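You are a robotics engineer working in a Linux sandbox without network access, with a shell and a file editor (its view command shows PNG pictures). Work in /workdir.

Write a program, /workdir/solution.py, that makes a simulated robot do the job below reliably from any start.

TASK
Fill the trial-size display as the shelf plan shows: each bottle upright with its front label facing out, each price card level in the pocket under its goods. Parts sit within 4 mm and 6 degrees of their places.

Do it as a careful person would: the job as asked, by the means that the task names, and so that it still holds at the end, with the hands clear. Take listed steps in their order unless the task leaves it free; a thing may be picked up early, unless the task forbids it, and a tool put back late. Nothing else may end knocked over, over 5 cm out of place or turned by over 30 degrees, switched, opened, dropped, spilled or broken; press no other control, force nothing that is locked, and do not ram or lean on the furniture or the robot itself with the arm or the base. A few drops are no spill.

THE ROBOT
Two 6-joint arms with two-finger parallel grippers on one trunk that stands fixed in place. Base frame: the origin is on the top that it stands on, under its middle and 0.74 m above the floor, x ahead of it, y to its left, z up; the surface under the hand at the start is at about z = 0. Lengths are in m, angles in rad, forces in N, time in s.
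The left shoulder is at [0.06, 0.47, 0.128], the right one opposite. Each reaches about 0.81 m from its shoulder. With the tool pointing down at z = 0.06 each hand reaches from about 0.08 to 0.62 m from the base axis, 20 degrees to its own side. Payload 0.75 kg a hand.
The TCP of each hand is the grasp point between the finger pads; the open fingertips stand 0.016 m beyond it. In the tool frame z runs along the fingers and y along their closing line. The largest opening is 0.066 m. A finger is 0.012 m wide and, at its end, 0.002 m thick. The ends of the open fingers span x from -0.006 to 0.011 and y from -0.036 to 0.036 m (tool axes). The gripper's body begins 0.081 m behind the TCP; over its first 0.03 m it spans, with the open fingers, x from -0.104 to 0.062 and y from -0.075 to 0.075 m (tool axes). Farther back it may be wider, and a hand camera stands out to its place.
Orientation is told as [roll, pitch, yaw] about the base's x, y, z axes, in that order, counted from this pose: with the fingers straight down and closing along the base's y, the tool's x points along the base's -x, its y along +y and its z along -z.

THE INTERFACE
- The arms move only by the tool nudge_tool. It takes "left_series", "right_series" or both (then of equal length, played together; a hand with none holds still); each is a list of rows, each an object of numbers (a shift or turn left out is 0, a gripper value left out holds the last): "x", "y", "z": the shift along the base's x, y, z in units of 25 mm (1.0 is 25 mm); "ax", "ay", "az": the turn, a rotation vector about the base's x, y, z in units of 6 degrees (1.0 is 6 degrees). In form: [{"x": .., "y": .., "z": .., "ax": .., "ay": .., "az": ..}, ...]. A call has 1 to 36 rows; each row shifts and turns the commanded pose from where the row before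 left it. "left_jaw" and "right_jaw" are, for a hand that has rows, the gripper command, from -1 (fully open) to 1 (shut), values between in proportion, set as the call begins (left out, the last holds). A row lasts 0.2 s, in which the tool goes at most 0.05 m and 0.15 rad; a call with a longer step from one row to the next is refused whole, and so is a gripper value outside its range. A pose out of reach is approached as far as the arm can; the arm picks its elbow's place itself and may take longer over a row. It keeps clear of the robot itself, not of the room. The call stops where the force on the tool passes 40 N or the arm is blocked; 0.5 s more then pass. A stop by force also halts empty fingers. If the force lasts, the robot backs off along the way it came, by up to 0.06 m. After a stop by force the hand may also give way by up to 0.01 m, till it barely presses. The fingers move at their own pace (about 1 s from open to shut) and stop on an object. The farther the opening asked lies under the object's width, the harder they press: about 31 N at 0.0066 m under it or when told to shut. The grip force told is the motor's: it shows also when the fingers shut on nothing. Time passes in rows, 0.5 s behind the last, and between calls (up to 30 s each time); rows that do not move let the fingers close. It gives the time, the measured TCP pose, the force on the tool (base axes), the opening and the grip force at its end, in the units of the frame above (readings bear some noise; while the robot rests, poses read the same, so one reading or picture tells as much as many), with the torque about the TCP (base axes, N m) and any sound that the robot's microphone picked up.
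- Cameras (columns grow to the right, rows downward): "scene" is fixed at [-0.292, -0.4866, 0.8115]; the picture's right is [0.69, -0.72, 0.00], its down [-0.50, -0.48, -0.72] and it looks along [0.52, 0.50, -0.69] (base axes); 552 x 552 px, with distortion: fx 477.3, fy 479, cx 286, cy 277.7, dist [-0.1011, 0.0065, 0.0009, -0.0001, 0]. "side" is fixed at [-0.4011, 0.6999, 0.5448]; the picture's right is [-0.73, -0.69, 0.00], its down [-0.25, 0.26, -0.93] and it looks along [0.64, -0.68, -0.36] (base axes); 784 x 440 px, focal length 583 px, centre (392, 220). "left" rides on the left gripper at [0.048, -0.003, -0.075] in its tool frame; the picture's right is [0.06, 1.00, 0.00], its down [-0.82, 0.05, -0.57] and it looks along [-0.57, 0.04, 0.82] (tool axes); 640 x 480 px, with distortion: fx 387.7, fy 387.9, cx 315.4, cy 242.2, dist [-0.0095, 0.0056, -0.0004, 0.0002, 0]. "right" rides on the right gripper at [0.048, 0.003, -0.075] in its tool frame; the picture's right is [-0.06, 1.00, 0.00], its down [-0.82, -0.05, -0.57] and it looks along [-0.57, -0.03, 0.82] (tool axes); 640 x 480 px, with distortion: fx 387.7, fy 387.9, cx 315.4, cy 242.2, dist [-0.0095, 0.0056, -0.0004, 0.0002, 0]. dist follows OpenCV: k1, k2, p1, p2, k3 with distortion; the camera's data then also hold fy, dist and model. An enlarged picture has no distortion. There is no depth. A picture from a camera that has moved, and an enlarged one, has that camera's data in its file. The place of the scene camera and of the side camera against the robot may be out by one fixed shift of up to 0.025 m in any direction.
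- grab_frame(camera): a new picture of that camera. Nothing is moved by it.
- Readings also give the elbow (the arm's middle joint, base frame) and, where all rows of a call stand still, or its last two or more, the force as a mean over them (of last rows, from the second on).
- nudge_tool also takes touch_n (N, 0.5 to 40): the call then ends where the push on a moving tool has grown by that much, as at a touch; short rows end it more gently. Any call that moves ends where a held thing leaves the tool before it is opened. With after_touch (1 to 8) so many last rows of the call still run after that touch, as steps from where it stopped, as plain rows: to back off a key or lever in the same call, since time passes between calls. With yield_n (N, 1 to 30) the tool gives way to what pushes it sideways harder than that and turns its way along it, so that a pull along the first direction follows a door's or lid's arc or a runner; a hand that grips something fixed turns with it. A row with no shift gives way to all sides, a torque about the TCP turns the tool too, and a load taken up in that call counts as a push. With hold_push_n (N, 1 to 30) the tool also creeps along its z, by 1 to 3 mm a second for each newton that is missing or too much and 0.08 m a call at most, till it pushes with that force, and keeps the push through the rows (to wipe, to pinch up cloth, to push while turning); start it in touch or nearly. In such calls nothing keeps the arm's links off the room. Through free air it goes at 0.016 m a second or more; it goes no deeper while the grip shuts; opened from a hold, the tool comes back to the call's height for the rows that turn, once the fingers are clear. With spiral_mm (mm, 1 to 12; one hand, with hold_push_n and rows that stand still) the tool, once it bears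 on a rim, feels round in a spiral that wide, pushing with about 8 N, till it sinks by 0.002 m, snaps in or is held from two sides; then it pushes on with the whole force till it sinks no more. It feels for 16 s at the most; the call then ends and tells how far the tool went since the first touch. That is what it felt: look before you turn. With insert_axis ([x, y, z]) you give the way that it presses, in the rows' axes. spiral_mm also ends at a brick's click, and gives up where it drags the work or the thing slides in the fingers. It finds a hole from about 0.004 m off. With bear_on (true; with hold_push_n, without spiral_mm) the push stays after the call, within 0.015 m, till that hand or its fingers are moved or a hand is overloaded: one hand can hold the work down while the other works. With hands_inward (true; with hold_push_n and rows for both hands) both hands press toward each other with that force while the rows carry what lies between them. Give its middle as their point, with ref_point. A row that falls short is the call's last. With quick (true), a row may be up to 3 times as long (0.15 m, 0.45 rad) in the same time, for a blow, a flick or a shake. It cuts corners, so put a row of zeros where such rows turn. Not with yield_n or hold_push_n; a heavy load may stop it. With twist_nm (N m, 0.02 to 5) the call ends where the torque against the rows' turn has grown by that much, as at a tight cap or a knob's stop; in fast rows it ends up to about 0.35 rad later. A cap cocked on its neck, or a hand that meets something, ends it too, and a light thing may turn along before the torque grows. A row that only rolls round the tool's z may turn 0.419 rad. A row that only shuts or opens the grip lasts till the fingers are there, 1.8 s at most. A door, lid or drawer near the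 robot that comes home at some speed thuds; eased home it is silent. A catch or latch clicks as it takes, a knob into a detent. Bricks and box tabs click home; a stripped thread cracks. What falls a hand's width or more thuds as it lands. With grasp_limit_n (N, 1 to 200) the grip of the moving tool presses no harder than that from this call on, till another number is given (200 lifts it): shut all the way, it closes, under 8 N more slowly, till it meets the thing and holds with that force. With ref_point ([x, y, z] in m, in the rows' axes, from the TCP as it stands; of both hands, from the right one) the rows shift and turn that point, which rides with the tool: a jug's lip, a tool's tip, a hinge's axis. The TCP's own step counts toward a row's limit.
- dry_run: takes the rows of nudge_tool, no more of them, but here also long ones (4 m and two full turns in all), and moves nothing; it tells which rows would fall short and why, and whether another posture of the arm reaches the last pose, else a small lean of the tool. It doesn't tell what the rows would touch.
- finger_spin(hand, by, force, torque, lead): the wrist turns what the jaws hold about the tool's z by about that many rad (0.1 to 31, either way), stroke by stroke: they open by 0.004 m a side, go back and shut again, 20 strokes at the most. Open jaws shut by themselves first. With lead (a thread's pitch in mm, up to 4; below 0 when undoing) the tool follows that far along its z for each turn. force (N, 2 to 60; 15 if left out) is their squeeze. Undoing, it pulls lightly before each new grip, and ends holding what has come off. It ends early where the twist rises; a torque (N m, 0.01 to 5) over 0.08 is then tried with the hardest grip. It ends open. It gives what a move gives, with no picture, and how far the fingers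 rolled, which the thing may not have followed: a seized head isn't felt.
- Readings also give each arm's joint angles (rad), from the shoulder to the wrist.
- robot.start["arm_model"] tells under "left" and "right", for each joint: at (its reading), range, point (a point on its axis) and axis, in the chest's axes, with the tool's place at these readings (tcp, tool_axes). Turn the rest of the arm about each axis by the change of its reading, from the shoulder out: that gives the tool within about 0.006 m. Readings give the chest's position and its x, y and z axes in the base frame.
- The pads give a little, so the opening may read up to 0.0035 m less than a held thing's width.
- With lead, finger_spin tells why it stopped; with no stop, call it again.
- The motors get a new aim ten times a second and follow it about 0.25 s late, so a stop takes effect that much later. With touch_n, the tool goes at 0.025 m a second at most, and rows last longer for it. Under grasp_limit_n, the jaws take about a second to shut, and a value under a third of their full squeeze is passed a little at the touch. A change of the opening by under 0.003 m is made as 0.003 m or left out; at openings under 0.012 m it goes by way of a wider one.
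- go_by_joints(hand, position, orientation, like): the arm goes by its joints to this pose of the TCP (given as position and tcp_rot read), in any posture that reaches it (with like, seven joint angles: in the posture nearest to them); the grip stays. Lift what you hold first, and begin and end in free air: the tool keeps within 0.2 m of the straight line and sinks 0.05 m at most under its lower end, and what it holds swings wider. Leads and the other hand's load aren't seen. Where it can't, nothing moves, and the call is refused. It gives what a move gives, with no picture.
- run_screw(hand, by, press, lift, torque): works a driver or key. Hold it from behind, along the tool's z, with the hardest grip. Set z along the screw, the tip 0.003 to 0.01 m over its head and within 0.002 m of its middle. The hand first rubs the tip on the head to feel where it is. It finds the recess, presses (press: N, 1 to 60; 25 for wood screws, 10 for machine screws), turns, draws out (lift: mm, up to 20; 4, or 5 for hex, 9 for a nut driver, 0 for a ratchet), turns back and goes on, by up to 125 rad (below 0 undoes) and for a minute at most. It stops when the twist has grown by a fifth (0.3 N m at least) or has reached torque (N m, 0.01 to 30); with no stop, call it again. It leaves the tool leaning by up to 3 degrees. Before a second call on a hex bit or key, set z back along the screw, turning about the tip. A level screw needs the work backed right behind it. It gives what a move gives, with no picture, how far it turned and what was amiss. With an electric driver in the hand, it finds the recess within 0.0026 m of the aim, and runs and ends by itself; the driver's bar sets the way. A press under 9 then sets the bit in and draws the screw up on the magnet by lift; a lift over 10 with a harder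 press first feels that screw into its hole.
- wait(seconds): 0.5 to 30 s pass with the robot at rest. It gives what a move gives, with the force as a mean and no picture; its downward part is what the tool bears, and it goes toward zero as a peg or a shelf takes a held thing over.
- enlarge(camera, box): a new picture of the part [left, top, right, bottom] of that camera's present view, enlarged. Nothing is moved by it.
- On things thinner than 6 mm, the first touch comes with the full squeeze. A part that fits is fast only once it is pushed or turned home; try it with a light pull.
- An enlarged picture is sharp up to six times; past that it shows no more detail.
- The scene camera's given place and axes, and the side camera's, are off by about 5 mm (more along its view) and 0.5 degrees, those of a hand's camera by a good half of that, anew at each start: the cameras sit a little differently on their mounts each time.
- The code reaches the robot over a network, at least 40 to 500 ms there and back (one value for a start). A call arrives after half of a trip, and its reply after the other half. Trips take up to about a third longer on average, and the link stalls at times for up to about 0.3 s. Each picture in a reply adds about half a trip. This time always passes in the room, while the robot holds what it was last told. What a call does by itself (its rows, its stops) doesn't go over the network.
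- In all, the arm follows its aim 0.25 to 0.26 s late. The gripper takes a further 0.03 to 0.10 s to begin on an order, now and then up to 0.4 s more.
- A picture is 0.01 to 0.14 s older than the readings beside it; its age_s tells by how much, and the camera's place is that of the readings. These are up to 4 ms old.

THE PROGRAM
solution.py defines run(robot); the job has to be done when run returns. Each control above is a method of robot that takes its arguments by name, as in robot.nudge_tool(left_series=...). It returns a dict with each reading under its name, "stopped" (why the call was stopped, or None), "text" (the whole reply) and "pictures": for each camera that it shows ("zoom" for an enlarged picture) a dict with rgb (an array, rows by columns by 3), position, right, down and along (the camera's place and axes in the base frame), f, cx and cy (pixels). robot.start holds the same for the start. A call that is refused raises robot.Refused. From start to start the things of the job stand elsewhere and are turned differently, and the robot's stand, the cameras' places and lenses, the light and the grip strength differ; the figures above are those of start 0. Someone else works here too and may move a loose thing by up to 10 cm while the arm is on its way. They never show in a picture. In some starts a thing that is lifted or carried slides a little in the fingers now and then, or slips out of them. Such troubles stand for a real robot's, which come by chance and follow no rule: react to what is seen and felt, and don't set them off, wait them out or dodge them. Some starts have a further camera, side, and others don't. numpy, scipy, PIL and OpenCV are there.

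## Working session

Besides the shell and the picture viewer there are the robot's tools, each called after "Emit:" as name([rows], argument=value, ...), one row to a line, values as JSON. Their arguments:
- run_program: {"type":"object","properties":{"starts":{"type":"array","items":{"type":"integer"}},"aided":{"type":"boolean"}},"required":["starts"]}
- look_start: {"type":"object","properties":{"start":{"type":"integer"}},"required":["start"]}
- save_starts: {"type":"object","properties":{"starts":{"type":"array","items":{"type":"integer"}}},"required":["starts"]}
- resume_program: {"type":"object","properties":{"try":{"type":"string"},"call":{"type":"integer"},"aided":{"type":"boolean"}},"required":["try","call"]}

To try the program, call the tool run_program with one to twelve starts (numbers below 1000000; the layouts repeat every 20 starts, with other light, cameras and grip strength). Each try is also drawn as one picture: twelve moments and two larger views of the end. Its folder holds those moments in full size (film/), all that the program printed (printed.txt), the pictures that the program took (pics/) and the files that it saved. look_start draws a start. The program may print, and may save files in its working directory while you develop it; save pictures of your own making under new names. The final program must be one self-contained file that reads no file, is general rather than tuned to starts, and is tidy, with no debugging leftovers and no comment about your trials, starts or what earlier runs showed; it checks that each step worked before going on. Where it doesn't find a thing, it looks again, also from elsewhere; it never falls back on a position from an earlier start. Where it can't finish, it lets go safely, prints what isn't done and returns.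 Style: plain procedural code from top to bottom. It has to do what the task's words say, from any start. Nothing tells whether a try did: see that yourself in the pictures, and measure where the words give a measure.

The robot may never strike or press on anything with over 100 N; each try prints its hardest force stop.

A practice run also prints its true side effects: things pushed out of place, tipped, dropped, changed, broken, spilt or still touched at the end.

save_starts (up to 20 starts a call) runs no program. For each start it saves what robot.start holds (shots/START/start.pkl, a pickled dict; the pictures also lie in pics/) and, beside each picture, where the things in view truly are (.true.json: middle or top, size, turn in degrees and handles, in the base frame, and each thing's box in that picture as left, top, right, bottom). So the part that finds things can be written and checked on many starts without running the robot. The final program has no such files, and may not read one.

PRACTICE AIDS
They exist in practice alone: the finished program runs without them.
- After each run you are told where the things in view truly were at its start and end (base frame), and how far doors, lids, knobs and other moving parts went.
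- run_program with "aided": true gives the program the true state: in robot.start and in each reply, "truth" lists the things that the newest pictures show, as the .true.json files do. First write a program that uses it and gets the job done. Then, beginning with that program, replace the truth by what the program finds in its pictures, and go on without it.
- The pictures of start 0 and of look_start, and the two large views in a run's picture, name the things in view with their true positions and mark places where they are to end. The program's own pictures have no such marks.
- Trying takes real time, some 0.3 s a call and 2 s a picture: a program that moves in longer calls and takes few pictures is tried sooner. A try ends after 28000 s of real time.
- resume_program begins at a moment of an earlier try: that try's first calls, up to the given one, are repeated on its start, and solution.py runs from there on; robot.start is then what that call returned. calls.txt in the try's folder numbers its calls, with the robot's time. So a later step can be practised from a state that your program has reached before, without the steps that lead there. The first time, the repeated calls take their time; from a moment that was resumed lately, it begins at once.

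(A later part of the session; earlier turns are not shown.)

```bash
cd /workdir && ls && wc -l src/*.py dev/*.py && cat mk.sh && cat src/a_head.py src/b_models.py
```

```text
dev
mk.sh
pics
runs
shots
solution.py
src
start0
v
    92 src/a_head.py
   217 src/b_models.py
    86 src/c_arms.py
   304 src/d_vision.py
   180 src/e_motion.py
   133 src/f_looking.py
   218 src/g_parts.py
   188 src/h_job.py
    45 dev/aid.py
    28 dev/ba.py
    37 dev/base.py
    35 dev/body.py
     5 dev/c1.py
    18 dev/c7.py
    40 dev/col.py
    30 dev/cover.py
    13 dev/crop.py
    81 dev/dbg.py
     5 dev/ed.py
    12 dev/f1.py
    28 dev/fing.py
     9 dev/fit1.py
    36 dev/fit2.py
    27 dev/fit3.py
    33 dev/h1.py
    10 dev/k1.py
    13 dev/k2.py
    14 dev/k3.py
    15 dev/k4.py
    21 dev/kin.py
     7 dev/lay.py
    56 dev/lib.py
     5 dev/only_find.py
     7 dev/p1.py
    11 dev/p2.py
    17 dev/r1.py
    30 dev/rect.py
    12 dev/sag.py
    20 dev/servo_exp.py
    41 dev/shape.py
    12 dev/sheet.py
    15 dev/sv.py
     7 dev/sv2.py
    20 dev/t1.py
    23 dev/t2.py
    13 dev/t3.py
    12 dev/t4.py
    19 dev/t5.py
    30 dev/tri.py
    23 dev/unwrap.py
   119 dev/vis.py
    83 dev/vis2.py
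  2555 total
#!/bin/sh
cd /workdir; cat src/?_*.py "$@" > solution.py; python3 -m py_compile solution.py && rm -rf __pycache__
"""Fill the trial-size display as its shelf plan shows.

The program looks the top over with the hand cameras and fits models of the display, the plan, the
bottles and the cards to what it sees. The display also serves as the target on which the arms and
the cameras are calibrated. Bottles are carried by their caps and cards by their faces; each part
is measured in the hand before it is set down, and again after it was let go.
"""
from itertools import compress, permutations
from types import SimpleNamespace as Record

import cv2
import numpy as np
from scipy.sparse.csgraph import dijkstra
from scipy.spatial.transform import Rotation

MM = 1e-3
DEG = np.pi / 180
UP = np.array([0, 0, 1.0])
FINGERS_DOWN = np.diag([-1., 1, -1])
PADS = np.array([4, 0, 7]) * MM
rng = np.random.default_rng(0)


class Trouble(Exception):
    """A step did not go as planned."""


# ---------------------------------------------------------------- poses (4 x 4 matrices, or stacks of them)

def turn(vector):
    return Rotation.from_rotvec(vector).as_matrix()


def about(axis, angle):
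    return turn(np.multiply.outer(angle, np.eye(3)[axis]))


def pointing(azimuth, pitch):
    """The tool's axes when the fingers lean by pitch from straight down toward azimuth."""
    return about(2, azimuth) @ about(1, -pitch) @ FINGERS_DOWN


def pose(position=(0, 0, 0), axes=np.eye(3)):
    T = np.zeros(np.broadcast_shapes(np.shape(position)[:-1], np.shape(axes)[:-2]) + (4, 4))
    T[..., :3, :3], T[..., :3, 3], T[..., 3, 3] = axes, position, 1
    return T


def inverse(T):
    return np.linalg.inv(T)


def apply(T, points):
    return points @ np.swapaxes(T[..., :3, :3], -1, -2) + T[..., None, :3, 3]


def nudged(T, step):
    """T after a shift and a turn about its own origin, both in base axes."""
    return pose(T[..., :3, 3] + step[..., :3], turn(step[..., 3:]) @ T[..., :3, :3])


def raised(T, height):
    return pose(np.multiply.outer(height, UP)) @ T


def offset(T, start):
    """The step that nudges start to T."""
    spin = Rotation.from_matrix(T[..., :3, :3] @ np.swapaxes(start[..., :3, :3], -1, -2))
    return np.concatenate([T[..., :3, 3] - start[..., :3, 3], spin.as_rotvec()], -1)


def length(v):
    return np.linalg.norm(v, axis=-1)


def unit(v):
    return v / (length(v)[..., None] + 1e-12)


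def grid(*axes):
    return np.stack(np.meshgrid(*axes, indexing='ij'), -1).reshape(-1, len(axes)).astype(float)


def heading(T):
    return np.arctan2(-T[..., 0, 1], T[..., 1, 1])


def spread(shift, height, tilt, yaw):
    """Covariance of a pose from its likely errors in mm and degrees."""
    return np.diag(np.square([shift * MM, shift * MM, height * MM, tilt * DEG, tilt * DEG, yaw * DEG]))


# ---------------------------------------------------------------- the things, in mm
# A thing's origin is the middle of its foot; its front faces -x and its z points up.

# How much an edge brightens each kind of channel, as weights on the roots of red, green and blue.
CHANNELS = {'light': (.5, .5, 0), 'dark': (-.35, -.35, -.3), 'pink': (.5, -1, .5), 'amber': (.7, .3, -1),
            'teal': (-1, .6, .4), 'green': (0, 1, 0), 'any': (0, 0, 0)}
COLOURS = ['pink', 'amber', 'teal', 'dark', 'pale', 'yellow', 'slate', 'green', 'wood', 'red']

# sections: height, half depth, half width, side shift and squareness, from the foot to the top
# labels: half angle, foot and top of the front label and of the back label
# band: foot and top of the dark band that only the front label has
# crisp: the share of its edges that a picture usually shows
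BOTTLES = {
    'floor cleaner': Record(
        colour='pink', cap='green', crisp=.53, collar=125.6, band=(24.3, 37.5),
        sections=[(0, 12.4, 24.4, 0, 3.2), (3.8, 16.6, 27.6, 0, 3.2), (12, 16.9, 27.9, 0, 3.2), (45.4, 16.6, 27.1, 0, 3.3),
                  (95.1, 16.9, 28.2, 0, 3.3), (107.1, 16.3, 28.1, 0, 3), (114.8, 14.6, 22.9, 0, 2.6), (123.1, 11, 11.4, 0, 2.1),
                  (125.6, 10, 10, 0, 2), (125.6, 11.8, 11.8, 0, 2), (144.7, 11.8, 11.8, 0, 2), (145.7, 11, 11, 0, 2)],
        labels=[(54.2, 24.3, 90.3), (50.3, 24, 90.1)]),
    'toilet cleaner': Record(
        colour='teal', cap='pale', crisp=.47, collar=128.5, band=(11, 26),
        sections=[(0, 13.6, 28.2, 0, 3), (4.9, 17.4, 30.8, 0, 3.4), (83.6, 17.6, 31.3, 0, 3.5), (95.2, 16.8, 31.6, .2, 3),
                  (107, 14.1, 25.6, 6.8, 2.8), (119.2, 12.3, 18.7, 11.9, 2.5), (125, 11.5, 15, 11.5, 2.3), (128.5, 10, 10, 7.8, 2),
                  (128.5, 11.1, 11.1, 7.8, 2), (138.4, 11.1, 11.1, 7.8, 2), (138.4, 9, 8.2, 5.9, 2), (144, 5.5, 6.7, 3.1, 2),
                  (150, 2.5, 2, -1.9, 2)],
        labels=[(57, 26, 84.4), (53, 11, 84.7)]),
    'bathroom cleaner': Record(
        colour='amber', cap='pale', crisp=.57, collar=126.6, band=(27.6, 40.5),
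        sections=[(0, 14.1, 21.3, 0, 3.3), (3.8, 16.9, 24.2, 0, 3.3), (16.5, 17.1, 24.5, 0, 3.4), (26.3, 16.6, 22.7, 0, 3.7),
                  (95.3, 16.8, 22.4, 0, 3.6), (106.5, 17.2, 24.2, 0, 3.5), (115, 17.2, 24.2, 0, 3.3), (121.7, 13.8, 17.6, 0, 2.6),
                  (126.6, 10, 10, 0, 2), (126.6, 12, 12, 0, 2), (144.9, 12, 12, 0, 2), (145.9, 11, 11, 0, 2)],
        labels=[(52.1, 27.6, 92.6), (47.4, 27.2, 92.7)]),
    'disinfectant': Record(
        colour='dark', cap='pale', crisp=.75, collar=117.2, band=(34.4, 43.1),
        sections=[(0, 20.4, 20.4, 0, 2), (5.2, 22.7, 22.7, 0, 2), (88.7, 22.7, 22.7, 0, 2), (96.6, 21.4, 21.4, 0, 2),
                  (104.7, 16.7, 16.7, 0, 2), (112.7, 10.3, 10.3, 0, 2), (117.2, 9.5, 9.5, 0, 2), (117.2, 11.3, 11.3, 0, 2),
                  (130.8, 11.3, 11.3, 0, 2), (131.8, 10.5, 10.5, 0, 2)],
        labels=[(58.8, 43.1, 77.9), (50.4, 34.4, 77.8)]),
}


def edge_points(points, along, toward, channel, facing=(0, 0, 0), outer=0):
    """Rows of: point, direction, side on which the channel is higher, channel, face normal, outline flag."""
    parts = [points, along, toward, CHANNELS[channel], facing, [outer]]
    return np.hstack([np.broadcast_to(part, (len(points), np.shape(part)[-1])) for part in parts])


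def line(start, end, toward, channel='light', facing=(0, 0, 0), outer=0, step=5):
    start, end = np.array(start, float), np.array(end, float)
    count = max(2, round(length(end - start) / step))
    points = start + np.outer((np.arange(count) + .5) / count, end - start)
    return edge_points(points * MM, unit(end - start), toward, channel, facing, outer)


def spots(points, normal, colour):
    """Rows of: point, surface normal and the number of the colour there."""
    return np.column_stack([points * MM, np.broadcast_to(normal, points.shape), np.full(len(points), COLOURS.index(colour))])


def balls_at(points, radius):
    return np.column_stack([points, np.broadcast_to(radius, len(points))]) * MM


def grasps_at(point, azimuths):
    """Tool poses that put the middle of the pads on this point, with the fingers closing level."""
    azimuth, pitch = grid(azimuths, np.arange(-60, 61, 7.5)).T * DEG
    return pose(np.array(point) * MM, pointing(azimuth, pitch)) @ pose(-PADS)


def section_at(sections, z):
    return [np.interp(z, sections[:, 0], column) for column in sections.T[1:]]


def skin(z, depth, width, shift, squareness, angle):
    radius = (abs(np.cos(angle) / depth) ** squareness + abs(np.sin(angle) / width) ** squareness) ** (-1 / squareness)
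    return np.stack(np.broadcast_arrays(-radius * np.cos(angle), shift + radius * np.sin(angle), z), -1)


def bottle_model(spec):
    sections = np.array(spec.sections, float)
    closed = np.vstack([sections[0] * [1, .01, .01, 1, 1], sections, sections[-1] * [1, .01, .01, 1, 1]])
    rings = np.vstack([np.linspace(a, b, int(length((b - a)[:3]) / 5) + 1, endpoint=False)
                       for a, b in zip(closed, closed[1:])] + [closed[-1]])
    angles = np.arange(48) * 2 * np.pi / 48
    mesh = skin(*rings.T[:, :, None], angles)
    middles = (mesh[1:] + mesh[:-1]) / 2
    normals = np.cross(np.diff(mesh, axis=0), np.roll(middles, -1, 1) - np.roll(middles, 1, 1))
    areas, normals = length(normals).ravel(), unit(normals)

    def surface(z, angle):
        return skin(z, *section_at(sections, z), angle)

    edges = []
    on_label = np.zeros(middles.shape[:2], bool)
    for middle, (half, foot, top) in zip((0, np.pi), spec.labels):
        half *= DEG
        on_label |= (np.cos(angles - middle) > np.cos(half)) & (middles[..., 2] > foot) & (middles[..., 2] < top)
        across, upward = np.linspace(-.85, .85, 12) * half + middle, np.arange(foot + 3, top - 2, 3.)
        for z, angle, rise, swing in ((foot, across, -1, 0), (top, across, 1, 0),
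                                      (upward, middle - half, 0, -1), (upward, middle + half, 0, 1)):
            z, angle = np.broadcast_arrays(z, angle)
            points = surface(z, angle)
            round_, up = unit(surface(z, angle + .01) - points), unit(surface(z + .1, angle) - points)
            edges.append(edge_points(points * MM, round_ if rise else up, rise * up + swing * round_, spec.colour,
                                     np.cross(up, round_)))
    if spec.labels[0][1] < spec.band[1]:
        points = surface(spec.band[1], np.linspace(-45, 45, 12) * DEG)
        edges.append(edge_points(points * MM, unit(np.gradient(points, axis=0)), UP, 'light', (-1, 0, 0)))
    foot, top = spec.band
    bands = [surface(*grid(heights, np.linspace(-43, 43, 9) * DEG + side).T) * MM
             for side in (0, np.pi) for heights in (np.linspace(foot + 2, top - 2, 4), np.linspace(top + 3, top + 22, 4))]
    on_cap = middles[..., 2] > spec.collar
    chosen = np.searchsorted(np.cumsum(areas) / areas.sum(), np.arange(110) * .618034 % 1)
    depth, width, height = sections[:, 1].max(), sections[:, 2].max(), sections[-1, 0]
    radius, _, side, _ = section_at(sections, spec.collar + 3)
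    return Record(
        sections=sections * [MM, MM, MM, MM, 1], mesh=mesh * MM, middles=middles * MM, normals=normals,
        collar=spec.collar * MM, colour=spec.colour, crisp=spec.crisp, bands=np.reshape(bands, (2, 2, -1, 3)), edges=np.vstack(edges),
        spots=np.vstack([spots(middles.reshape(-1, 3)[[k]], normals.reshape(-1, 3)[k],
                               spec.cap if on_cap.flat[k] else 'pale' if on_label.flat[k] else spec.colour) for k in chosen]),
        boxes=np.array([[(-depth, -width, 0), (depth, width, spec.collar - 5)],
                        [(-radius, side - radius, spec.collar - 5), (radius, side + radius, height)]]) * MM,
        balls=balls_at(surface(*grid(np.linspace(2, spec.collar - 12, 5), np.arange(8) * np.pi / 4).T), 3),
        grasps=grasps_at((0, side, spec.collar + 10.5), np.arange(0, 360, 15)), thickness=2 * radius * MM, opening=46 * MM, lift=28 * MM,
        middle=np.array([[0, 0, height / 2]]) * MM)


def frame_lines(y, z, inside, channel):
    """The four sides of a rectangle that is printed on a card; inside is 1 if the channel is higher there."""
    corners = [(-.5, y[0], z[0]), (-.5, y[1], z[0]), (-.5, y[1], z[1]), (-.5, y[0], z[1])]
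    return [line(a, b, inside * np.cross((1, 0, 0), unit(np.subtract(b, a))), channel, (-1, 0, 0), step=2.5)
            for a, b in zip(corners, corners[1:] + corners[:1])]


def card_model(spec):
    front, patch = (-1, 0, 0), grid([0], [18.5, 21, 34, 37], [30.5, 35, 39.5, 44, 49])
    foot, right, _, left = frame_lines((-39, 39), (0, 51), 1, 'any')
    edges = [foot, right, left] + frame_lines((-37.7, 15.5), (29.3, 49.3), 1, 'light')
    edges += [line((x, -39, 51), (x, 39, 51), (-x * 2, 0, 0), 'light', UP, step=3) for x in (-.5, .5)]
    edges.append(line((-.5, -38, 28.1), (-.5, 38, 28.1), -UP, 'light', front, step=2.5))
    for y in ((-36.4, -1.1), (1.1, 36.4)):
        foot, right, _, left = frame_lines(y, (2, 20), -1, 'amber')
        edges += [foot, right, left] + [line((-.5, y[0], z), (-.5, y[1], z), way * UP, 'green', front, step=2.5) for z, way in ((20, -1), (25.9, 1))]
    return Record(
        edges=np.vstack(edges), boxes=np.array([[(-.5, -39, 0), (.5, 39, 51)]]) * MM, middle=np.array([[0, 0, 25.5]]) * MM,
        patch=spots(patch, front, spec.colour),
        spots=np.vstack([spots(patch, front, spec.colour),
                         spots(grid([0], np.linspace(-33, 11, 6), [31, 39.5, 47]), front, 'pale'),
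                         spots(grid([0], [-34, -5, 5, 9, 30, 34], [23]), front, 'red'),
                         spots(grid([0], [-38, 0, 38], [21, 26.5]), front, 'yellow')]),
        balls=balls_at(grid([0], np.linspace(-38, 38, 5), [1, 25, 50]), 2),
        grasps=grasps_at((0, 0, 46), [-90, 90]), crisp=.5, thickness=MM, opening=17 * MM, lift=50 * MM)


def rail_model():
    front, back, half, along = -12.5, 16, 184, np.linspace(-178, 178, 19)
    edges = [line((x, -half, z), (x, half, z), (-np.sign(x), 0, 2.5 - z), 'amber', outer=1, step=9) for x in (front, back) for z in (0, 5)]
    edges += [line((front, y, z), (back, y, z), (0, -np.sign(y), 2.5 - z), 'amber', outer=1, step=1.5) for y in (-half, half) for z in (0, 5)]
    boxes = [[(front, -half, 0), (back, half, 5)], [(-4.5, -181, 0), (-2.5, 181, 24.5)], [(2.5, -181, 0), (4.5, 181, 24.5)]]
    return Record(boxes=np.array(boxes) * MM, edges=np.vstack(edges), slots=grid([0], [138, 46, -46, -138], [4]) * MM, spots=np.vstack([
        spots(grid([-8, 11], along, [5]), UP, 'wood'), spots(grid([-35, 38], along[::3], [0]), UP, 'pale'),
        spots(grid([-8, -2, 4, 10], [-178, -172, 172, 178], [5]), UP, 'wood'),
        spots(grid([-8, -2, 4, 10], [-200, -192, 192, 200], [0]), UP, 'pale')]))


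def display_model():
    half, lip, rails = 181, (-79, 11.3), [(-59.5, 41, 9), (9.4, 71.2, 77.5)]
    boxes = [[(lip[0], -half, 0), (-68, half, lip[1])], [(-68, -half, 0), (9, half, 41)],
             [(9, -half, 0), (79.5, half, 71.2)], [(77.5, -half, 0), (79.5, half, 94.3)]]
    edges = [line((x, -half, z), (x, half, z), toward, outer=1)
             for x, z, toward in ((lip[0], 0, (-1, 0, -1)), (*lip, (-1, 0, 1)), (79.5, 94.3, (1, 0, 1)))]
    for front, floor, back in rails:
        boxes.append([(front, -half, floor), (front + 2.7, half, floor + 6)])
        edges += [line((front + 1.35 - 1.35 * s, -half, floor + 6), (front + 1.35 - 1.35 * s, half, floor + 6), (s, 0, 0))
                  for s in (-1, 1)]
        for y in (-180, -90, 0, 90, 180):
            boxes.append([(front + 2.7, y - 1.35, floor), (back, y + 1.35, floor + 7.8)])
            edges += [line((front + 5, y + 1.35 * s, floor + 7.8), (back - 2, y + 1.35 * s, floor + 7.8), (0, -s, 0), step=2.5)
                      for s in (-1, 1) if y * s < 180]
    for s in (-1, 1):
        y = s * half
        edges += [line((a, y, 0), (b, y, 0), (0, s, -1), outer=1) for a, b in ((lip[0], -48), (-13, 57))]
        edges += [line((x, y, a), (x, y, b), (-1, s, 0), outer=1) for x, a, b in ((lip[0], 0, lip[1]), (-68, lip[1], 41), (9, 49, 71))]
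        edges += [line((8.7, s * 75.3, 51.3), (8.7, s * 75.3, 70.7), (0, -s, 0), step=1.3),
                  line((8.7, -75.3, 61 + 9.7 * s), (8.7, 75.3, 61 + 9.7 * s), (0, 0, -s), step=2.5)]
    across = np.linspace(-165, 165, 10)
    return Record(boxes=np.array(boxes) * MM, edges=np.vstack(edges), spots=np.vstack([
        spots(grid([9], np.linspace(-68, 68, 14), [61]), (-1, 0, 0), 'yellow'),
        spots(grid([9], [-160, -110, 110, 160], [61]), (-1, 0, 0), 'slate'),
        spots(grid([-68], across, [20]), (-1, 0, 1), 'slate'), spots(grid([77], across, [82]), (-1, 0, 1), 'slate'),
        *[spots(grid([-50, -15, 20, 55], [s * half], [25]), (0, s, 0), 'slate') for s in (-1, 1)],
        spots(grid([-105], across, [0]), UP, 'pale'), spots(grid([-60, -30, 0, 30, 60], [-215, 215], [0]), UP, 'pale')]))


def on_board(across, upward):
    """Points on the leaning face of the shelf plan; across runs to the left."""
    u, w = grid(across, upward).T
    return np.column_stack([w * np.sin(28 * DEG), u, 2 + w * np.cos(28 * DEG)])


def board_model():
    normal, lanes = (-np.cos(28 * DEG), 0, np.sin(28 * DEG)), np.array([148.5, 49.5, -49.5, -148.5])
    steps = [[(z * np.tan(28 * DEG) - 2, -210, z), (193, 210, z + 33.2)] for z in np.arange(8) * 33.2]
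    return Record(boxes=np.array(steps) * MM, normal=normal, lanes=lanes, spots=np.vstack([
        spots(on_board(np.add.outer(lanes, [-42, -10, 20, 42]).ravel(), [27, 46]), normal, 'yellow'),
        spots(on_board([-198, -99, 0, 99, 198], [30, 60, 84]), normal, 'slate'),
        spots(on_board([-195, -99, 0, 99, 195], [105, 150, 200, 243]), normal, 'pale'),
        spots(on_board(lanes - 10, [66]), normal, 'pale')]))


def fingers_model():
    """The outline of the fully open fingers in the tool frame, as the hand's own camera sees it."""
    return Record(boxes=np.zeros((0, 2, 3)), edges=np.vstack([
        line((a[0], y, a[1]), (b[0], y, b[1]), toward, step=step) for y in (-33, 33) for a, b, toward, step in (
            ((-.3, 15.9), (8, 15.9), UP, .5), ((-1.5, 14.9), (-8.4, -29), (-1, 0, 0), 1.5), ((9.6, 14.9), (22.1, -24), (1, 0, 0), 1.5))]))
```

```bash
cd /workdir && cat src/c_arms.py src/d_vision.py
```

```text
# ---------------------------------------------------------------- the arms

SHOULDERS = {'left': np.array([.06, .47, .128]), 'right': np.array([.06, -.47, .128])}
UPPER_ARM, FOREARM, HAND = np.array([.06, 0, .3]), .3, .2
JOINT_RANGES = np.array([(-2.9, 2.9), (-1.7, 1.15), (.4, 2.95), (-2.7, 2.7), (.35, 2.1), (-2.85, 2.85)])
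FLANGE = np.array([[0, 0, 1.], [0, 1, 0], [-1, 0, 0]])
OPEN = .066
# A finger and its root, each by two cross-sections in mm: z, extent in x, and extent outward from the pad.
FINGER_PIECES = [[(17, (-2.5, 10.5), (-.7, 3.5)), (-50, (-15, 27.5), (-.7, 21))], [(-49, (-15, 29), (0, 32)), (-72, (-15, 31), (0, 32))]]
ROW_UNITS = np.r_[[25 * MM] * 3, [6 * DEG] * 3]
FRICTION = np.array([1.5, 11, 5, 1.5, 2, 1.5]) * 1e-3
USUAL_SAG = np.array([0, -8, -10, 0, 0, 0]) * 1e-3
LEVERS = np.array([.45, .45, .4, .2, .25, .12])
MARGIN = 22 * MM
# Where the left hand looks the top over from: x, y from the display's middle, z, azimuth and pitch.
# The right hand does the mirror image.
LOOKOUTS = [(.16, .16, .35, -.2, -.15), (.4, .4, .34, -1.75, .1)]
# What is calibrated for each arm, by its likely size: the joints' offsets, the place of the arm's foot,
# and the camera's pose on the hand.
LIKELY_ERRORS = np.r_[[.04] * 6, [.015, .015, .002], [.5 * MM] * 3, [.3 * DEG] * 3]


def elbow_and_wrist(name, q):
    upper = about(2, q[..., 0]) @ about(1, q[..., 1])
    fore = upper @ about(1, q[..., 2] - np.pi / 2)
    elbow = SHOULDERS[name] + upper @ UPPER_ARM
    return elbow, elbow + FOREARM * fore[..., 0], fore


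def tool_for(name, q):
    _, wrist, fore = elbow_and_wrist(name, q)
    axes = fore @ about(0, q[..., 3]) @ about(1, q[..., 4]) @ about(0, q[..., 5]) @ FLANGE
    return pose(wrist + HAND * axes[..., 2], axes)


def joints_for(name, T):
    x, y, z = np.moveaxis(T[..., :3, 3] - HAND * T[..., :3, 2] - SHOULDERS[name], -1, 0)
    upper, bend, span = length(UPPER_ARM), np.arctan2(UPPER_ARM[0], UPPER_ARM[2]), np.sqrt(x * x + y * y + z * z)
    waist = np.arctan2(y, x)
    shoulder = np.arctan2(np.hypot(x, y), z) - bend - np.arccos(np.clip((upper ** 2 + span ** 2 - FOREARM ** 2) / (2 * upper * span), -1, 1))
    elbow = np.pi + bend - np.arccos(np.clip((upper ** 2 + FOREARM ** 2 - span ** 2) / (2 * upper * FOREARM), -1, 1))
    M = about(1, np.pi / 2 - shoulder - elbow) @ about(2, -waist) @ T[..., :3, :3] @ FLANGE.T
    return np.stack([waist, shoulder, elbow, np.arctan2(M[..., 1, 0], -M[..., 2, 0]),
                     np.arccos(np.clip(M[..., 0, 0], -1, 1)), np.arctan2(M[..., 0, 1], M[..., 0, 2])], -1)


def true_tool(arm, q, errors=None):
    errors = arm.errors if errors is None else errors
    return pose(errors[..., 6:9]) @ tool_for(arm.name, q + errors[..., :6])


def true_camera(arm, q, errors=None):
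    errors = arm.errors if errors is None else errors
    return true_tool(arm, q, errors) @ nudged(arm.mount, errors[..., 9:])


def readings_for(arm, T):
    """The joint readings at which the tool truly has the pose T."""
    return joints_for(arm.name, pose(-arm.errors[6:9]) @ T) - arm.errors[:6]


def read_tool(reply, name):
    return pose(reply[name + '_position'], Rotation.from_euler('xyz', reply[name + '_tcp_rot']).as_matrix() @ FINGERS_DOWN)


def make_arm(start, name):
    T, gap = read_tool(start, name), start[name + '_finger_gap']
    q = joints_for(name, T)
    return Record(name=name, side=1 if name == 'left' else -1, q=q, aim=T, gap=gap, sag=np.zeros(6), held=None,
                  mount=inverse(T) @ make_view(start['pictures'][name]).T, errors=np.zeros(len(LIKELY_ERRORS)), sightings=[])


def calibrate(arm):
    """Fit the arm's errors to all the camera poses that were measured against the display so far."""
    readings, seen, covariances = map(np.array, zip(*arm.sightings))
    trials = np.vstack([0 * LIKELY_ERRORS, np.diag(LIKELY_ERRORS) / 100])
    weights = np.linalg.inv(covariances + spread(1, 1, .25, .25))
    for _ in range(4):
        told = true_camera(arm, np.repeat(readings, len(trials), 0), np.tile(arm.errors + trials, (len(seen), 1)))
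        misses = offset(np.repeat(seen, len(trials), 0), told).reshape(len(seen), -1, 6)
        J, miss = (misses[:, :1] - misses[:, 1:]) * 100, misses[:, 0]
        pulls = J @ weights / (1 + np.einsum('ki,kij,kj->k', miss, weights, miss) / 40)[:, None, None]
        H = np.einsum('kai,kbi->ab', pulls, J) + np.eye(len(LIKELY_ERRORS))
        arm.errors = arm.errors + LIKELY_ERRORS * np.linalg.solve(H, np.einsum('kai,ki->a', pulls, miss) - arm.errors / LIKELY_ERRORS)


# ---------------------------------------------------------------- pictures

def project(view, points):
    local = (points - view.T[:3, 3]) @ view.T[:3, :3]
    return local[..., :2] / np.maximum(local[..., 2:], 1e-3) * view.focal + view.centre


def sample(image, pixels):
    pixels = pixels.astype(np.float32)
    return cv2.remap(image, pixels[..., 0], pixels[..., 1], cv2.INTER_LINEAR)


def make_view(picture):
    rgb = np.ascontiguousarray(picture['rgb'])
    focal, centre = np.array([picture['f'], picture.get('fy', picture['f'])]), np.array([picture['cx'], picture['cy']])
    free = np.ones(rgb.shape[:2], np.uint8)
    if picture.get('dist') is not None:
        K = np.array([[focal[0], 0, centre[0]], [0, focal[1], centre[1]], [0, 0, 1]])
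        rgb, free = [cv2.undistort(image, K, np.array(picture['dist'], float)) for image in (rgb, free)]
    axes = Rotation.from_matrix(np.array([picture['right'], picture['down'], picture['along']], float).T).as_matrix()
    roots = cv2.GaussianBlur(np.sqrt(rgb.astype(np.float32)), (0, 0), .7)
    return Record(rgb=rgb, focal=focal, centre=centre, T=pose(picture['position'], axes), balls=np.zeros((0, 4)),
                  free=cv2.erode(free, np.ones((7, 7), np.uint8), borderValue=0),
                  slopes=[cv2.Sobel(roots, -1, *order) / 8 for order in ((1, 0), (0, 1))])


def box_set(things):
    """All boxes of these things: the way into each box's frame, and its two corners."""
    frames = [inverse(thing.T) for thing in things for _ in thing.model.boxes]
    return np.reshape(frames, (-1, 4, 4)), np.reshape([box for thing in things for box in thing.model.boxes], (-1, 2, 3))


def behind_boxes(eye, points, boxes, grow=-.2 * MM):
    frames, corners = boxes
    starts = apply(frames, points)
    rays = apply(frames, eye[None]) - starts + 1e-9
    a, b = (corners[:, :1] - grow - starts) / rays, (corners[:, 1:] + grow - starts) / rays
    enter, leave = np.minimum(a, b).max(-1), np.maximum(a, b).min(-1)
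    return ((leave > np.maximum(enter, 0)) & (enter < 1)).any(0)


def in_sight(view, points, boxes):
    eye = view.T[:3, 3]
    pixels = np.clip(project(view, points), 0, np.array(view.free.shape[::-1]) - 1).astype(int)
    seen = (view.free[pixels[:, 1], pixels[:, 0]] > 0) & ((points - eye) @ view.T[:3, 2] > .03)
    rays, balls = points[seen] - eye, view.balls[:, :3] - eye
    depths = unit(rays) @ balls.T
    shaded = (length(balls) ** 2 - depths ** 2 < view.balls[:, 3] ** 2) & (depths > 0) & (depths < length(rays)[:, None])
    seen[seen] = ~shaded.any(1) & ~behind_boxes(eye, points[seen], boxes)
    return seen


def bottle_outline(model, eye):
    """The edge points of a bottle that show from eye, all in the bottle's own frame."""
    front = ((eye - model.middles) * model.normals).sum(-1)
    edges = [model.edges]
    for axis in (0, 1):
        onward = np.roll(front, -1, axis)
        ring, angle = np.nonzero(front * onward < 0)
        share = (front / (front - onward + 1e-12))[ring, angle, None]
        normals = unit(model.normals[ring, angle] * (1 - share) + np.roll(model.normals, -1, axis)[ring, angle] * share)
        points = model.mesh[ring + 1, angle] if axis == 0 else (
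            model.middles[ring, angle] * (1 - share) + np.roll(model.middles, -1, 1)[ring, angle] * share)
        along = unit(np.cross(normals, eye - points))
        real = ring < len(front) - 1 if axis == 0 else abs(normals[:, 2]) < .99
        cap = (points[:, 2] >= model.collar - 1e-5)
        edges += [edge_points(points[part], along[part], -normals[part], channel)
                  for part, channel in ((real & cap, 'any'), (real & ~cap, model.colour))]
    edges = np.vstack(edges)
    edges = edges[np.unique(np.round(edges[:, :3] / (2.5 * MM)) @ [1, 100, 10000], return_index=True)[1]]
    steps = edges[:, None, :3] + unit(eye - edges[:, :3])[:, None] * np.geomspace(2 * MM, .14, 22)[:, None]
    depth, width, shift, squareness = section_at(model.sections, steps[..., 2])
    level = (abs(steps[..., 0] / depth) ** squareness + abs((steps[..., 1] - shift) / width) ** squareness) ** (1 / squareness)
    return edges[~((level < .97) & (steps[..., 2] > 0) & (steps[..., 2] < model.sections[-1, 0])).any(1)]


def edges_in_sight(thing, view, others):
    """The thing's edge points that this view should show, in the base frame."""
    model, eye = thing.model, apply(inverse(thing.T), view.T[None, :3, 3])[0]
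    edges = bottle_outline(model, eye) if hasattr(model, 'mesh') else model.edges
    rays = unit(eye - edges[:, :3])
    keep = (length(edges[:, 12:15]) == 0) | ((edges[:, 12:15] * rays).sum(1) > .12)
    if edges[:, 15].any():
        own = box_set([Record(T=pose(), model=model)])
        beyond = edges[:, :3] + .4 * MM * edges[:, 6:9]
        beyond -= rays * np.clip(beyond[:, 2:] / np.maximum(rays[:, 2:], 1e-3), 0, 1)
        keep &= ~behind_boxes(eye, edges[:, :3], own) & ~((edges[:, 15] > 0) & behind_boxes(eye, beyond, own, 0))
    edges = edges[keep].copy()
    edges[:, :3] = apply(thing.T, edges[:, :3])
    edges[:, 3:9] = (edges[:, 3:9].reshape(-1, 3) @ thing.T[:3, :3].T).reshape(-1, 6)
    return edges[in_sight(view, edges[:, :3], box_set([other for other in others if other is not thing]))]


def across_edges(view, edges):
    """For each edge point its pixel, and the picture's directions along and across the edge."""
    pixels = project(view, edges[:, :3])
    along = unit(project(view, edges[:, :3] + MM * edges[:, 3:6]) - pixels)
    across = along[:, ::-1] * [1, -1]
    side = ((project(view, edges[:, :3] + MM * edges[:, 6:9]) - pixels) * across).sum(1)
    return pixels, along, across * np.sign(side)[:, None]


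def candidates(view, edges, width):
    """Where, across each edge point, the picture has an edge of the right kind, and how clear that is."""
    pixels, along, across = across_edges(view, edges)
    widths = np.maximum(width * view.focal[0] / ((edges[:, :3] - view.T[:3, 3]) @ view.T[:3, 2]), .9)
    reach = int(np.clip(4.4 * np.median(widths), 8, 50))
    steps = np.outer(np.maximum(3.3 * widths, 4), np.linspace(-1, 1, 2 * reach + 1))
    probes = pixels[:, None] + steps[..., None] * across[:, None]
    slope = sum(sample(view.slopes[k], probes + side * along[:, None]) * across[:, k, None, None]
                for k in (0, 1) for side in (-2, 0, 2)) / 3
    channel = edges[:, None, 9:12]
    slope = np.where(length(channel) > 0, np.maximum((slope * channel).sum(-1), 0), length(slope) * .6)
    before, here, after = slope[:, :-2], slope[:, 1:-1], slope[:, 2:]
    peak = (here > before) & (here >= after) & (sample(view.free, probes[:, 1:-1]) > 0)
    places = steps[:, 1:-1] + (steps[:, 1:2] - steps[:, :1]) * peak * (after - before) / (2 * (2 * here - before - after) + 1e-9)
    clear = peak * here ** 2 / (here ** 2 + .3 ** 2) * (here / (slope.max(1, keepdims=True) + 1e-9)) ** .5
    best = np.argsort(-clear, 1)[:, :6]
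    return Record(pixels=pixels, across=across, widths=widths[:, None], places=np.take_along_axis(places, best, 1),
                  clear=np.take_along_axis(clear, best, 1))


def fit(things, views, loose, widths, others):
    """Shift and turn the loose things and views until the things' edges meet those in the pictures.

    loose holds (item, expected pose, covariance); widths tells, round by round, how many mm an edge may be off.
    Each loose item gets its covariance, each thing its support in each view: (points in sight, points met).
    """
    slots = {id(item): slice(6 * k, 6 * k + 6) for k, (item, _, _) in enumerate(loose)}
    for width in widths:
        pairs = []
        for thing in things:
            thing.support = np.zeros((len(views), 2))
            for k, view in enumerate(views):
                edges = edges_in_sight(thing, view, others)
                if len(edges) > 5:
                    pairs.append((thing, k, apply(inverse(thing.T), edges[:, :3]), candidates(view, edges, width * MM)))
        for _ in range(6):
            H, g = np.zeros((6 * len(loose),) * 2), np.zeros(6 * len(loose))
            for item, expected, covariance in loose:
                H[slots[id(item)], slots[id(item)]] = np.linalg.inv(covariance)
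                g[slots[id(item)]] = np.linalg.solve(covariance, -offset(item.T, expected))
            for thing, k, local, found in pairs:
                view, points = views[k], apply(thing.T, local)
                pixels = project(view, points)
                misses = found.places - ((pixels - found.pixels) * found.across).sum(1, keepdims=True)
                likely = found.clear * np.exp(-.5 * (misses / found.widths) ** 2)
                weights = .3 * likely.sum(1) / (likely.sum(1) + .3) / found.widths[:, 0] ** 2
                pull = found.across * view.focal
                pull = np.column_stack([pull, -(found.across * (pixels - view.centre)).sum(1)]) @ view.T[:3, :3].T
                pull /= ((points - view.T[:3, 3]) @ view.T[:3, 2])[:, None]
                J = np.zeros((len(points), len(g)))
                for item, sign in ((thing, 1), (view, -1)):
                    if id(item) in slots:
                        J[:, slots[id(item)]] = sign * np.hstack([pull, np.cross(points - item.T[:3, 3], pull)])
                H += J.T @ (J * weights[:, None])
                g += J.T @ (weights * (likely * misses).sum(1) / (likely.sum(1) + 1e-9))
                thing.support[k] = len(points), likely.max(1).sum()
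            step = 1.3 * np.linalg.solve(H, g)
            for item, _, _ in loose:
                item.T = nudged(item.T, step[slots[id(item)]])
    for item, _, _ in loose:
        item.covariance = np.linalg.inv(H)[slots[id(item)], slots[id(item)]]


def quality(thing):
    """The share of the thing's edge points that the last fit found in the pictures."""
    return thing.support[:, 1].sum() / (thing.support[:, 0].sum() + 10)


def ramp(value, low, high):
    return np.clip((value - low) / (high - low), 0, 1)


def colour_maps(view):
    """For each of COLOURS, how well every other pixel of the picture suits it (-1 to 1): sharp, and smeared."""
    if not hasattr(view, 'maps'):
        roots = np.sqrt(cv2.pyrDown(view.rgb).astype(np.float32) + 2)
        free = view.free.copy()
        for ball in view.balls[view.balls[:, 2] > .2]:
            depth = (ball[:3] - view.T[:3, 3]) @ view.T[:3, 2]
            if depth > .08:
                cv2.circle(free, project(view, ball[:3]).astype(int), int(ball[3] * view.focal[0] / depth), 0, -1)
        free = free[::2, ::2] > 0
        lowest = roots.min(-1)
        usable = view.free[::2, ::2] > 0
        roots /= np.median(roots[usable & (lowest >= np.percentile(lowest[usable], 65))], 0)
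        light = roots.mean(-1)
        chroma = (roots @ np.array([2 / 2.45, -1 / 2.45 + 1j / 1.41, -1 / 2.45 - 1j / 1.41], np.complex64)) / light
        grey = ramp(abs(chroma), .17, .11)
        share = {'dark': grey * ramp(light, .7, .52), 'slate': grey * ramp(light, .82, .7), 'pale': grey * ramp(light, .62, .76)}
        for colour, hue, width, least in (('pink', -30, 14, .07), ('amber', 38, 8, .15), ('teal', -172, 12, .09),
                                          ('yellow', 66, 9, .18), ('green', 95, 25, .05), ('wood', 25, 12, .07), ('red', 8, 14, .15)):
            share[colour] = np.exp(-.5 * (np.angle(chroma * np.exp(-1j * hue * DEG), deg=True) / width) ** 2) * ramp(abs(chroma), least, 2 * least)
        sharp = np.array([share[c] - .5 if c == 'pale' else 1.3 * share[c] - .3 - .5 * share['pale'] for c in COLOURS], np.float32) * free
        view.maps = [sharp, np.array([cv2.GaussianBlur(layer, (0, 0), view.focal[0] / 110) for layer in sharp])]
    return view.maps


def look_up(layers, which, points, view):
    """The values of half-size layers at points given in the camera's frame."""
    depth = np.maximum(points[..., 2], 1e-3)
    x, y = [np.clip((points[..., k] / depth * view.focal[k] + view.centre[k]) / 2 + .5, 0, layers.shape[2 - k] - 1).astype(int)
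            for k in (0, 1)]
    return layers[which, y, x]


def colour_judge(spot_rows, views):
    """A function that tells for poses how well the pictures have these spots' colours at their places."""
    def judge(poses, rough):
        rows = spot_rows[::len(spot_rows) // 40 + 1] if len(poses) > 1000 else spot_rows
        total, count = np.zeros(len(poses)), np.zeros(len(poses))
        for view in views:
            local = (inverse(view.T) @ poses).astype(np.float32)
            points = apply(local, rows[:, :3].astype(np.float32))
            normals = rows[:, 3:6].astype(np.float32) @ np.swapaxes(local[:, :3, :3], 1, 2)
            values = look_up(colour_maps(view)[rough], rows[:, 6].astype(int), points, view)
            weights = ramp(-np.einsum('psk,psk->ps', points, normals) / (abs(points[..., 2]) + 1e-3), .1, .4) * (values != 0)
            total, count = total + (values * weights).sum(1), count + weights.sum(1)
        return total / (count + .25 * len(rows))
    return judge


def edge_judge(thing, view):
    """A function that tells for poses near the thing's own how well its light and dark edges meet the picture's."""
    wide = Record(**{**vars(view), 'free': np.ones((3000, 3000), np.uint8), 'centre': view.centre + 1200})
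    edges = edges_in_sight(thing, wide, [])[::3]
    across = across_edges(view, edges)[2]
    directions = np.round(np.arctan2(across[:, 1], across[:, 0]) / (np.pi / 8)).astype(int) % 16
    points = apply(inverse(thing.T), edges[:, :3]).astype(np.float32)
    gx, gy = [slope[..., :2].mean(-1) for slope in view.slopes]
    layers = []
    for angle in np.arange(16) * np.pi / 8:
        slope = np.maximum(gx * np.cos(angle) + gy * np.sin(angle) - 2 * abs(gy * np.cos(angle) - gx * np.sin(angle)), 0)
        layers.append(cv2.pyrDown((slope ** 2 / (slope ** 2 + .25 ** 2) * view.free).astype(np.float32)))
    blur = view.focal[0] / 390
    layers = [np.array([cv2.GaussianBlur(layer, (0, 0), width) - cv2.GaussianBlur(layer, (0, 0), 5 * blur) for layer in layers])
              for width in (.7 * blur, 1.8 * blur)]
    return lambda poses, rough: look_up(layers[rough], directions, apply((inverse(view.T) @ poses).astype(np.float32), points), view).sum(1)


def climb(judge, poses, scatter):
    """Improve on these poses by ever smaller random steps; gives the best pose and its score."""
    for scale in (1, .8, .6, .4, .3, .2, .12):
        tries = poses[rng.integers(len(poses), size=260)]
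        poses = np.vstack([poses, nudged(tries, rng.normal(size=(len(tries), 6)) * np.sqrt(np.diag(scatter)) * scale)])
        scores = judge(poses, scale > .5)
        poses = poses[np.argsort(-scores)[:8]]
    return poses[0], scores.max()


def search(judge, seeds, count, apart, scatter):
    """Climb from up to count of the best seeds that lie at least so far apart; gives (pose, score), best first."""
    scores = np.concatenate([judge(part, True) for part in np.array_split(seeds, len(seeds) // 4000 + 1)])
    seeds, found = seeds[np.argsort(-scores)[:1500]], []
    while len(seeds) and len(found) < count:
        middles = apply(seeds, .05 * UP[None])[:, 0]
        near = length(middles - middles[0]) < apart
        found.append(climb(judge, seeds[near][:12], scatter))
        seeds = seeds[~near]
    return sorted(found, key=lambda item: -item[1])


def standing(x, y, yaw, z=(0,)):
    places = grid(x, y, z, yaw)
    return pose(places[:, :3], about(2, places[:, 3]))


def mask_fingers(view, arm):
    on_hand = Record(T=arm.mount, focal=view.focal, centre=view.centre)
    for side in (-1, 1):
        for piece in FINGER_PIECES:
            corners = np.array([(x, side * (arm.gap / 2 / MM + y), z) for z, xs, ys in piece for x in xs for y in ys]) * MM
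            pixels = np.clip(project(on_hand, corners), -20000, 20000).astype(np.int32)
            cv2.fillConvexPoly(view.free, cv2.convexHull(pixels), 0)


def find_mount(arm, views):
    """Find how the camera truly sits on the hand, from the open fingers in its pictures."""
    brightest = np.max([view.rgb for view in views], 0)
    right, down, along = arm.mount[:3, :3].T
    view = make_view(dict(rgb=brightest, f=views[0].focal[0], fy=views[0].focal[1], cx=views[0].centre[0], cy=views[0].centre[1],
                          position=arm.mount[:3, 3], right=right, down=down, along=along))
    fingers = Record(model=fingers_model(), T=pose())
    fit([fingers], [view], [(view, arm.mount, spread(2, 2.5, .3, .3))], [4, 2.5, 1.5, .8, .4, .2], [])
    if quality(fingers) > .4:
        arm.mount = view.T


def search_camera(view, display, others):
    """Find the camera's pose against the display when it is only roughly known; gives the fit's quality."""
    told, steps = view.T, np.arange(-.072, .073, .008)
    seeds = display.T @ standing(steps, steps, np.arange(-8, 9, 2) * DEG, np.arange(-.03, .031, .015))
    best = Record(score=-1)
    for found, _ in search(edge_judge(display, view), seeds, 6, .015, spread(5, 7, 2, 1.5)):
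        view.T = guess = display.T @ inverse(found) @ told
        fit([display], [view], [(view, guess, spread(25, 25, 3, 3))], [3, 2, 1.3, .8], others)
        score = display.support[0, 1] / (display.support[0, 0] + 200)
        if score > best.score:
            best = Record(score=score, T=view.T, covariance=view.covariance)
    view.T, view.covariance = best.T, best.covariance
    return best.score
```

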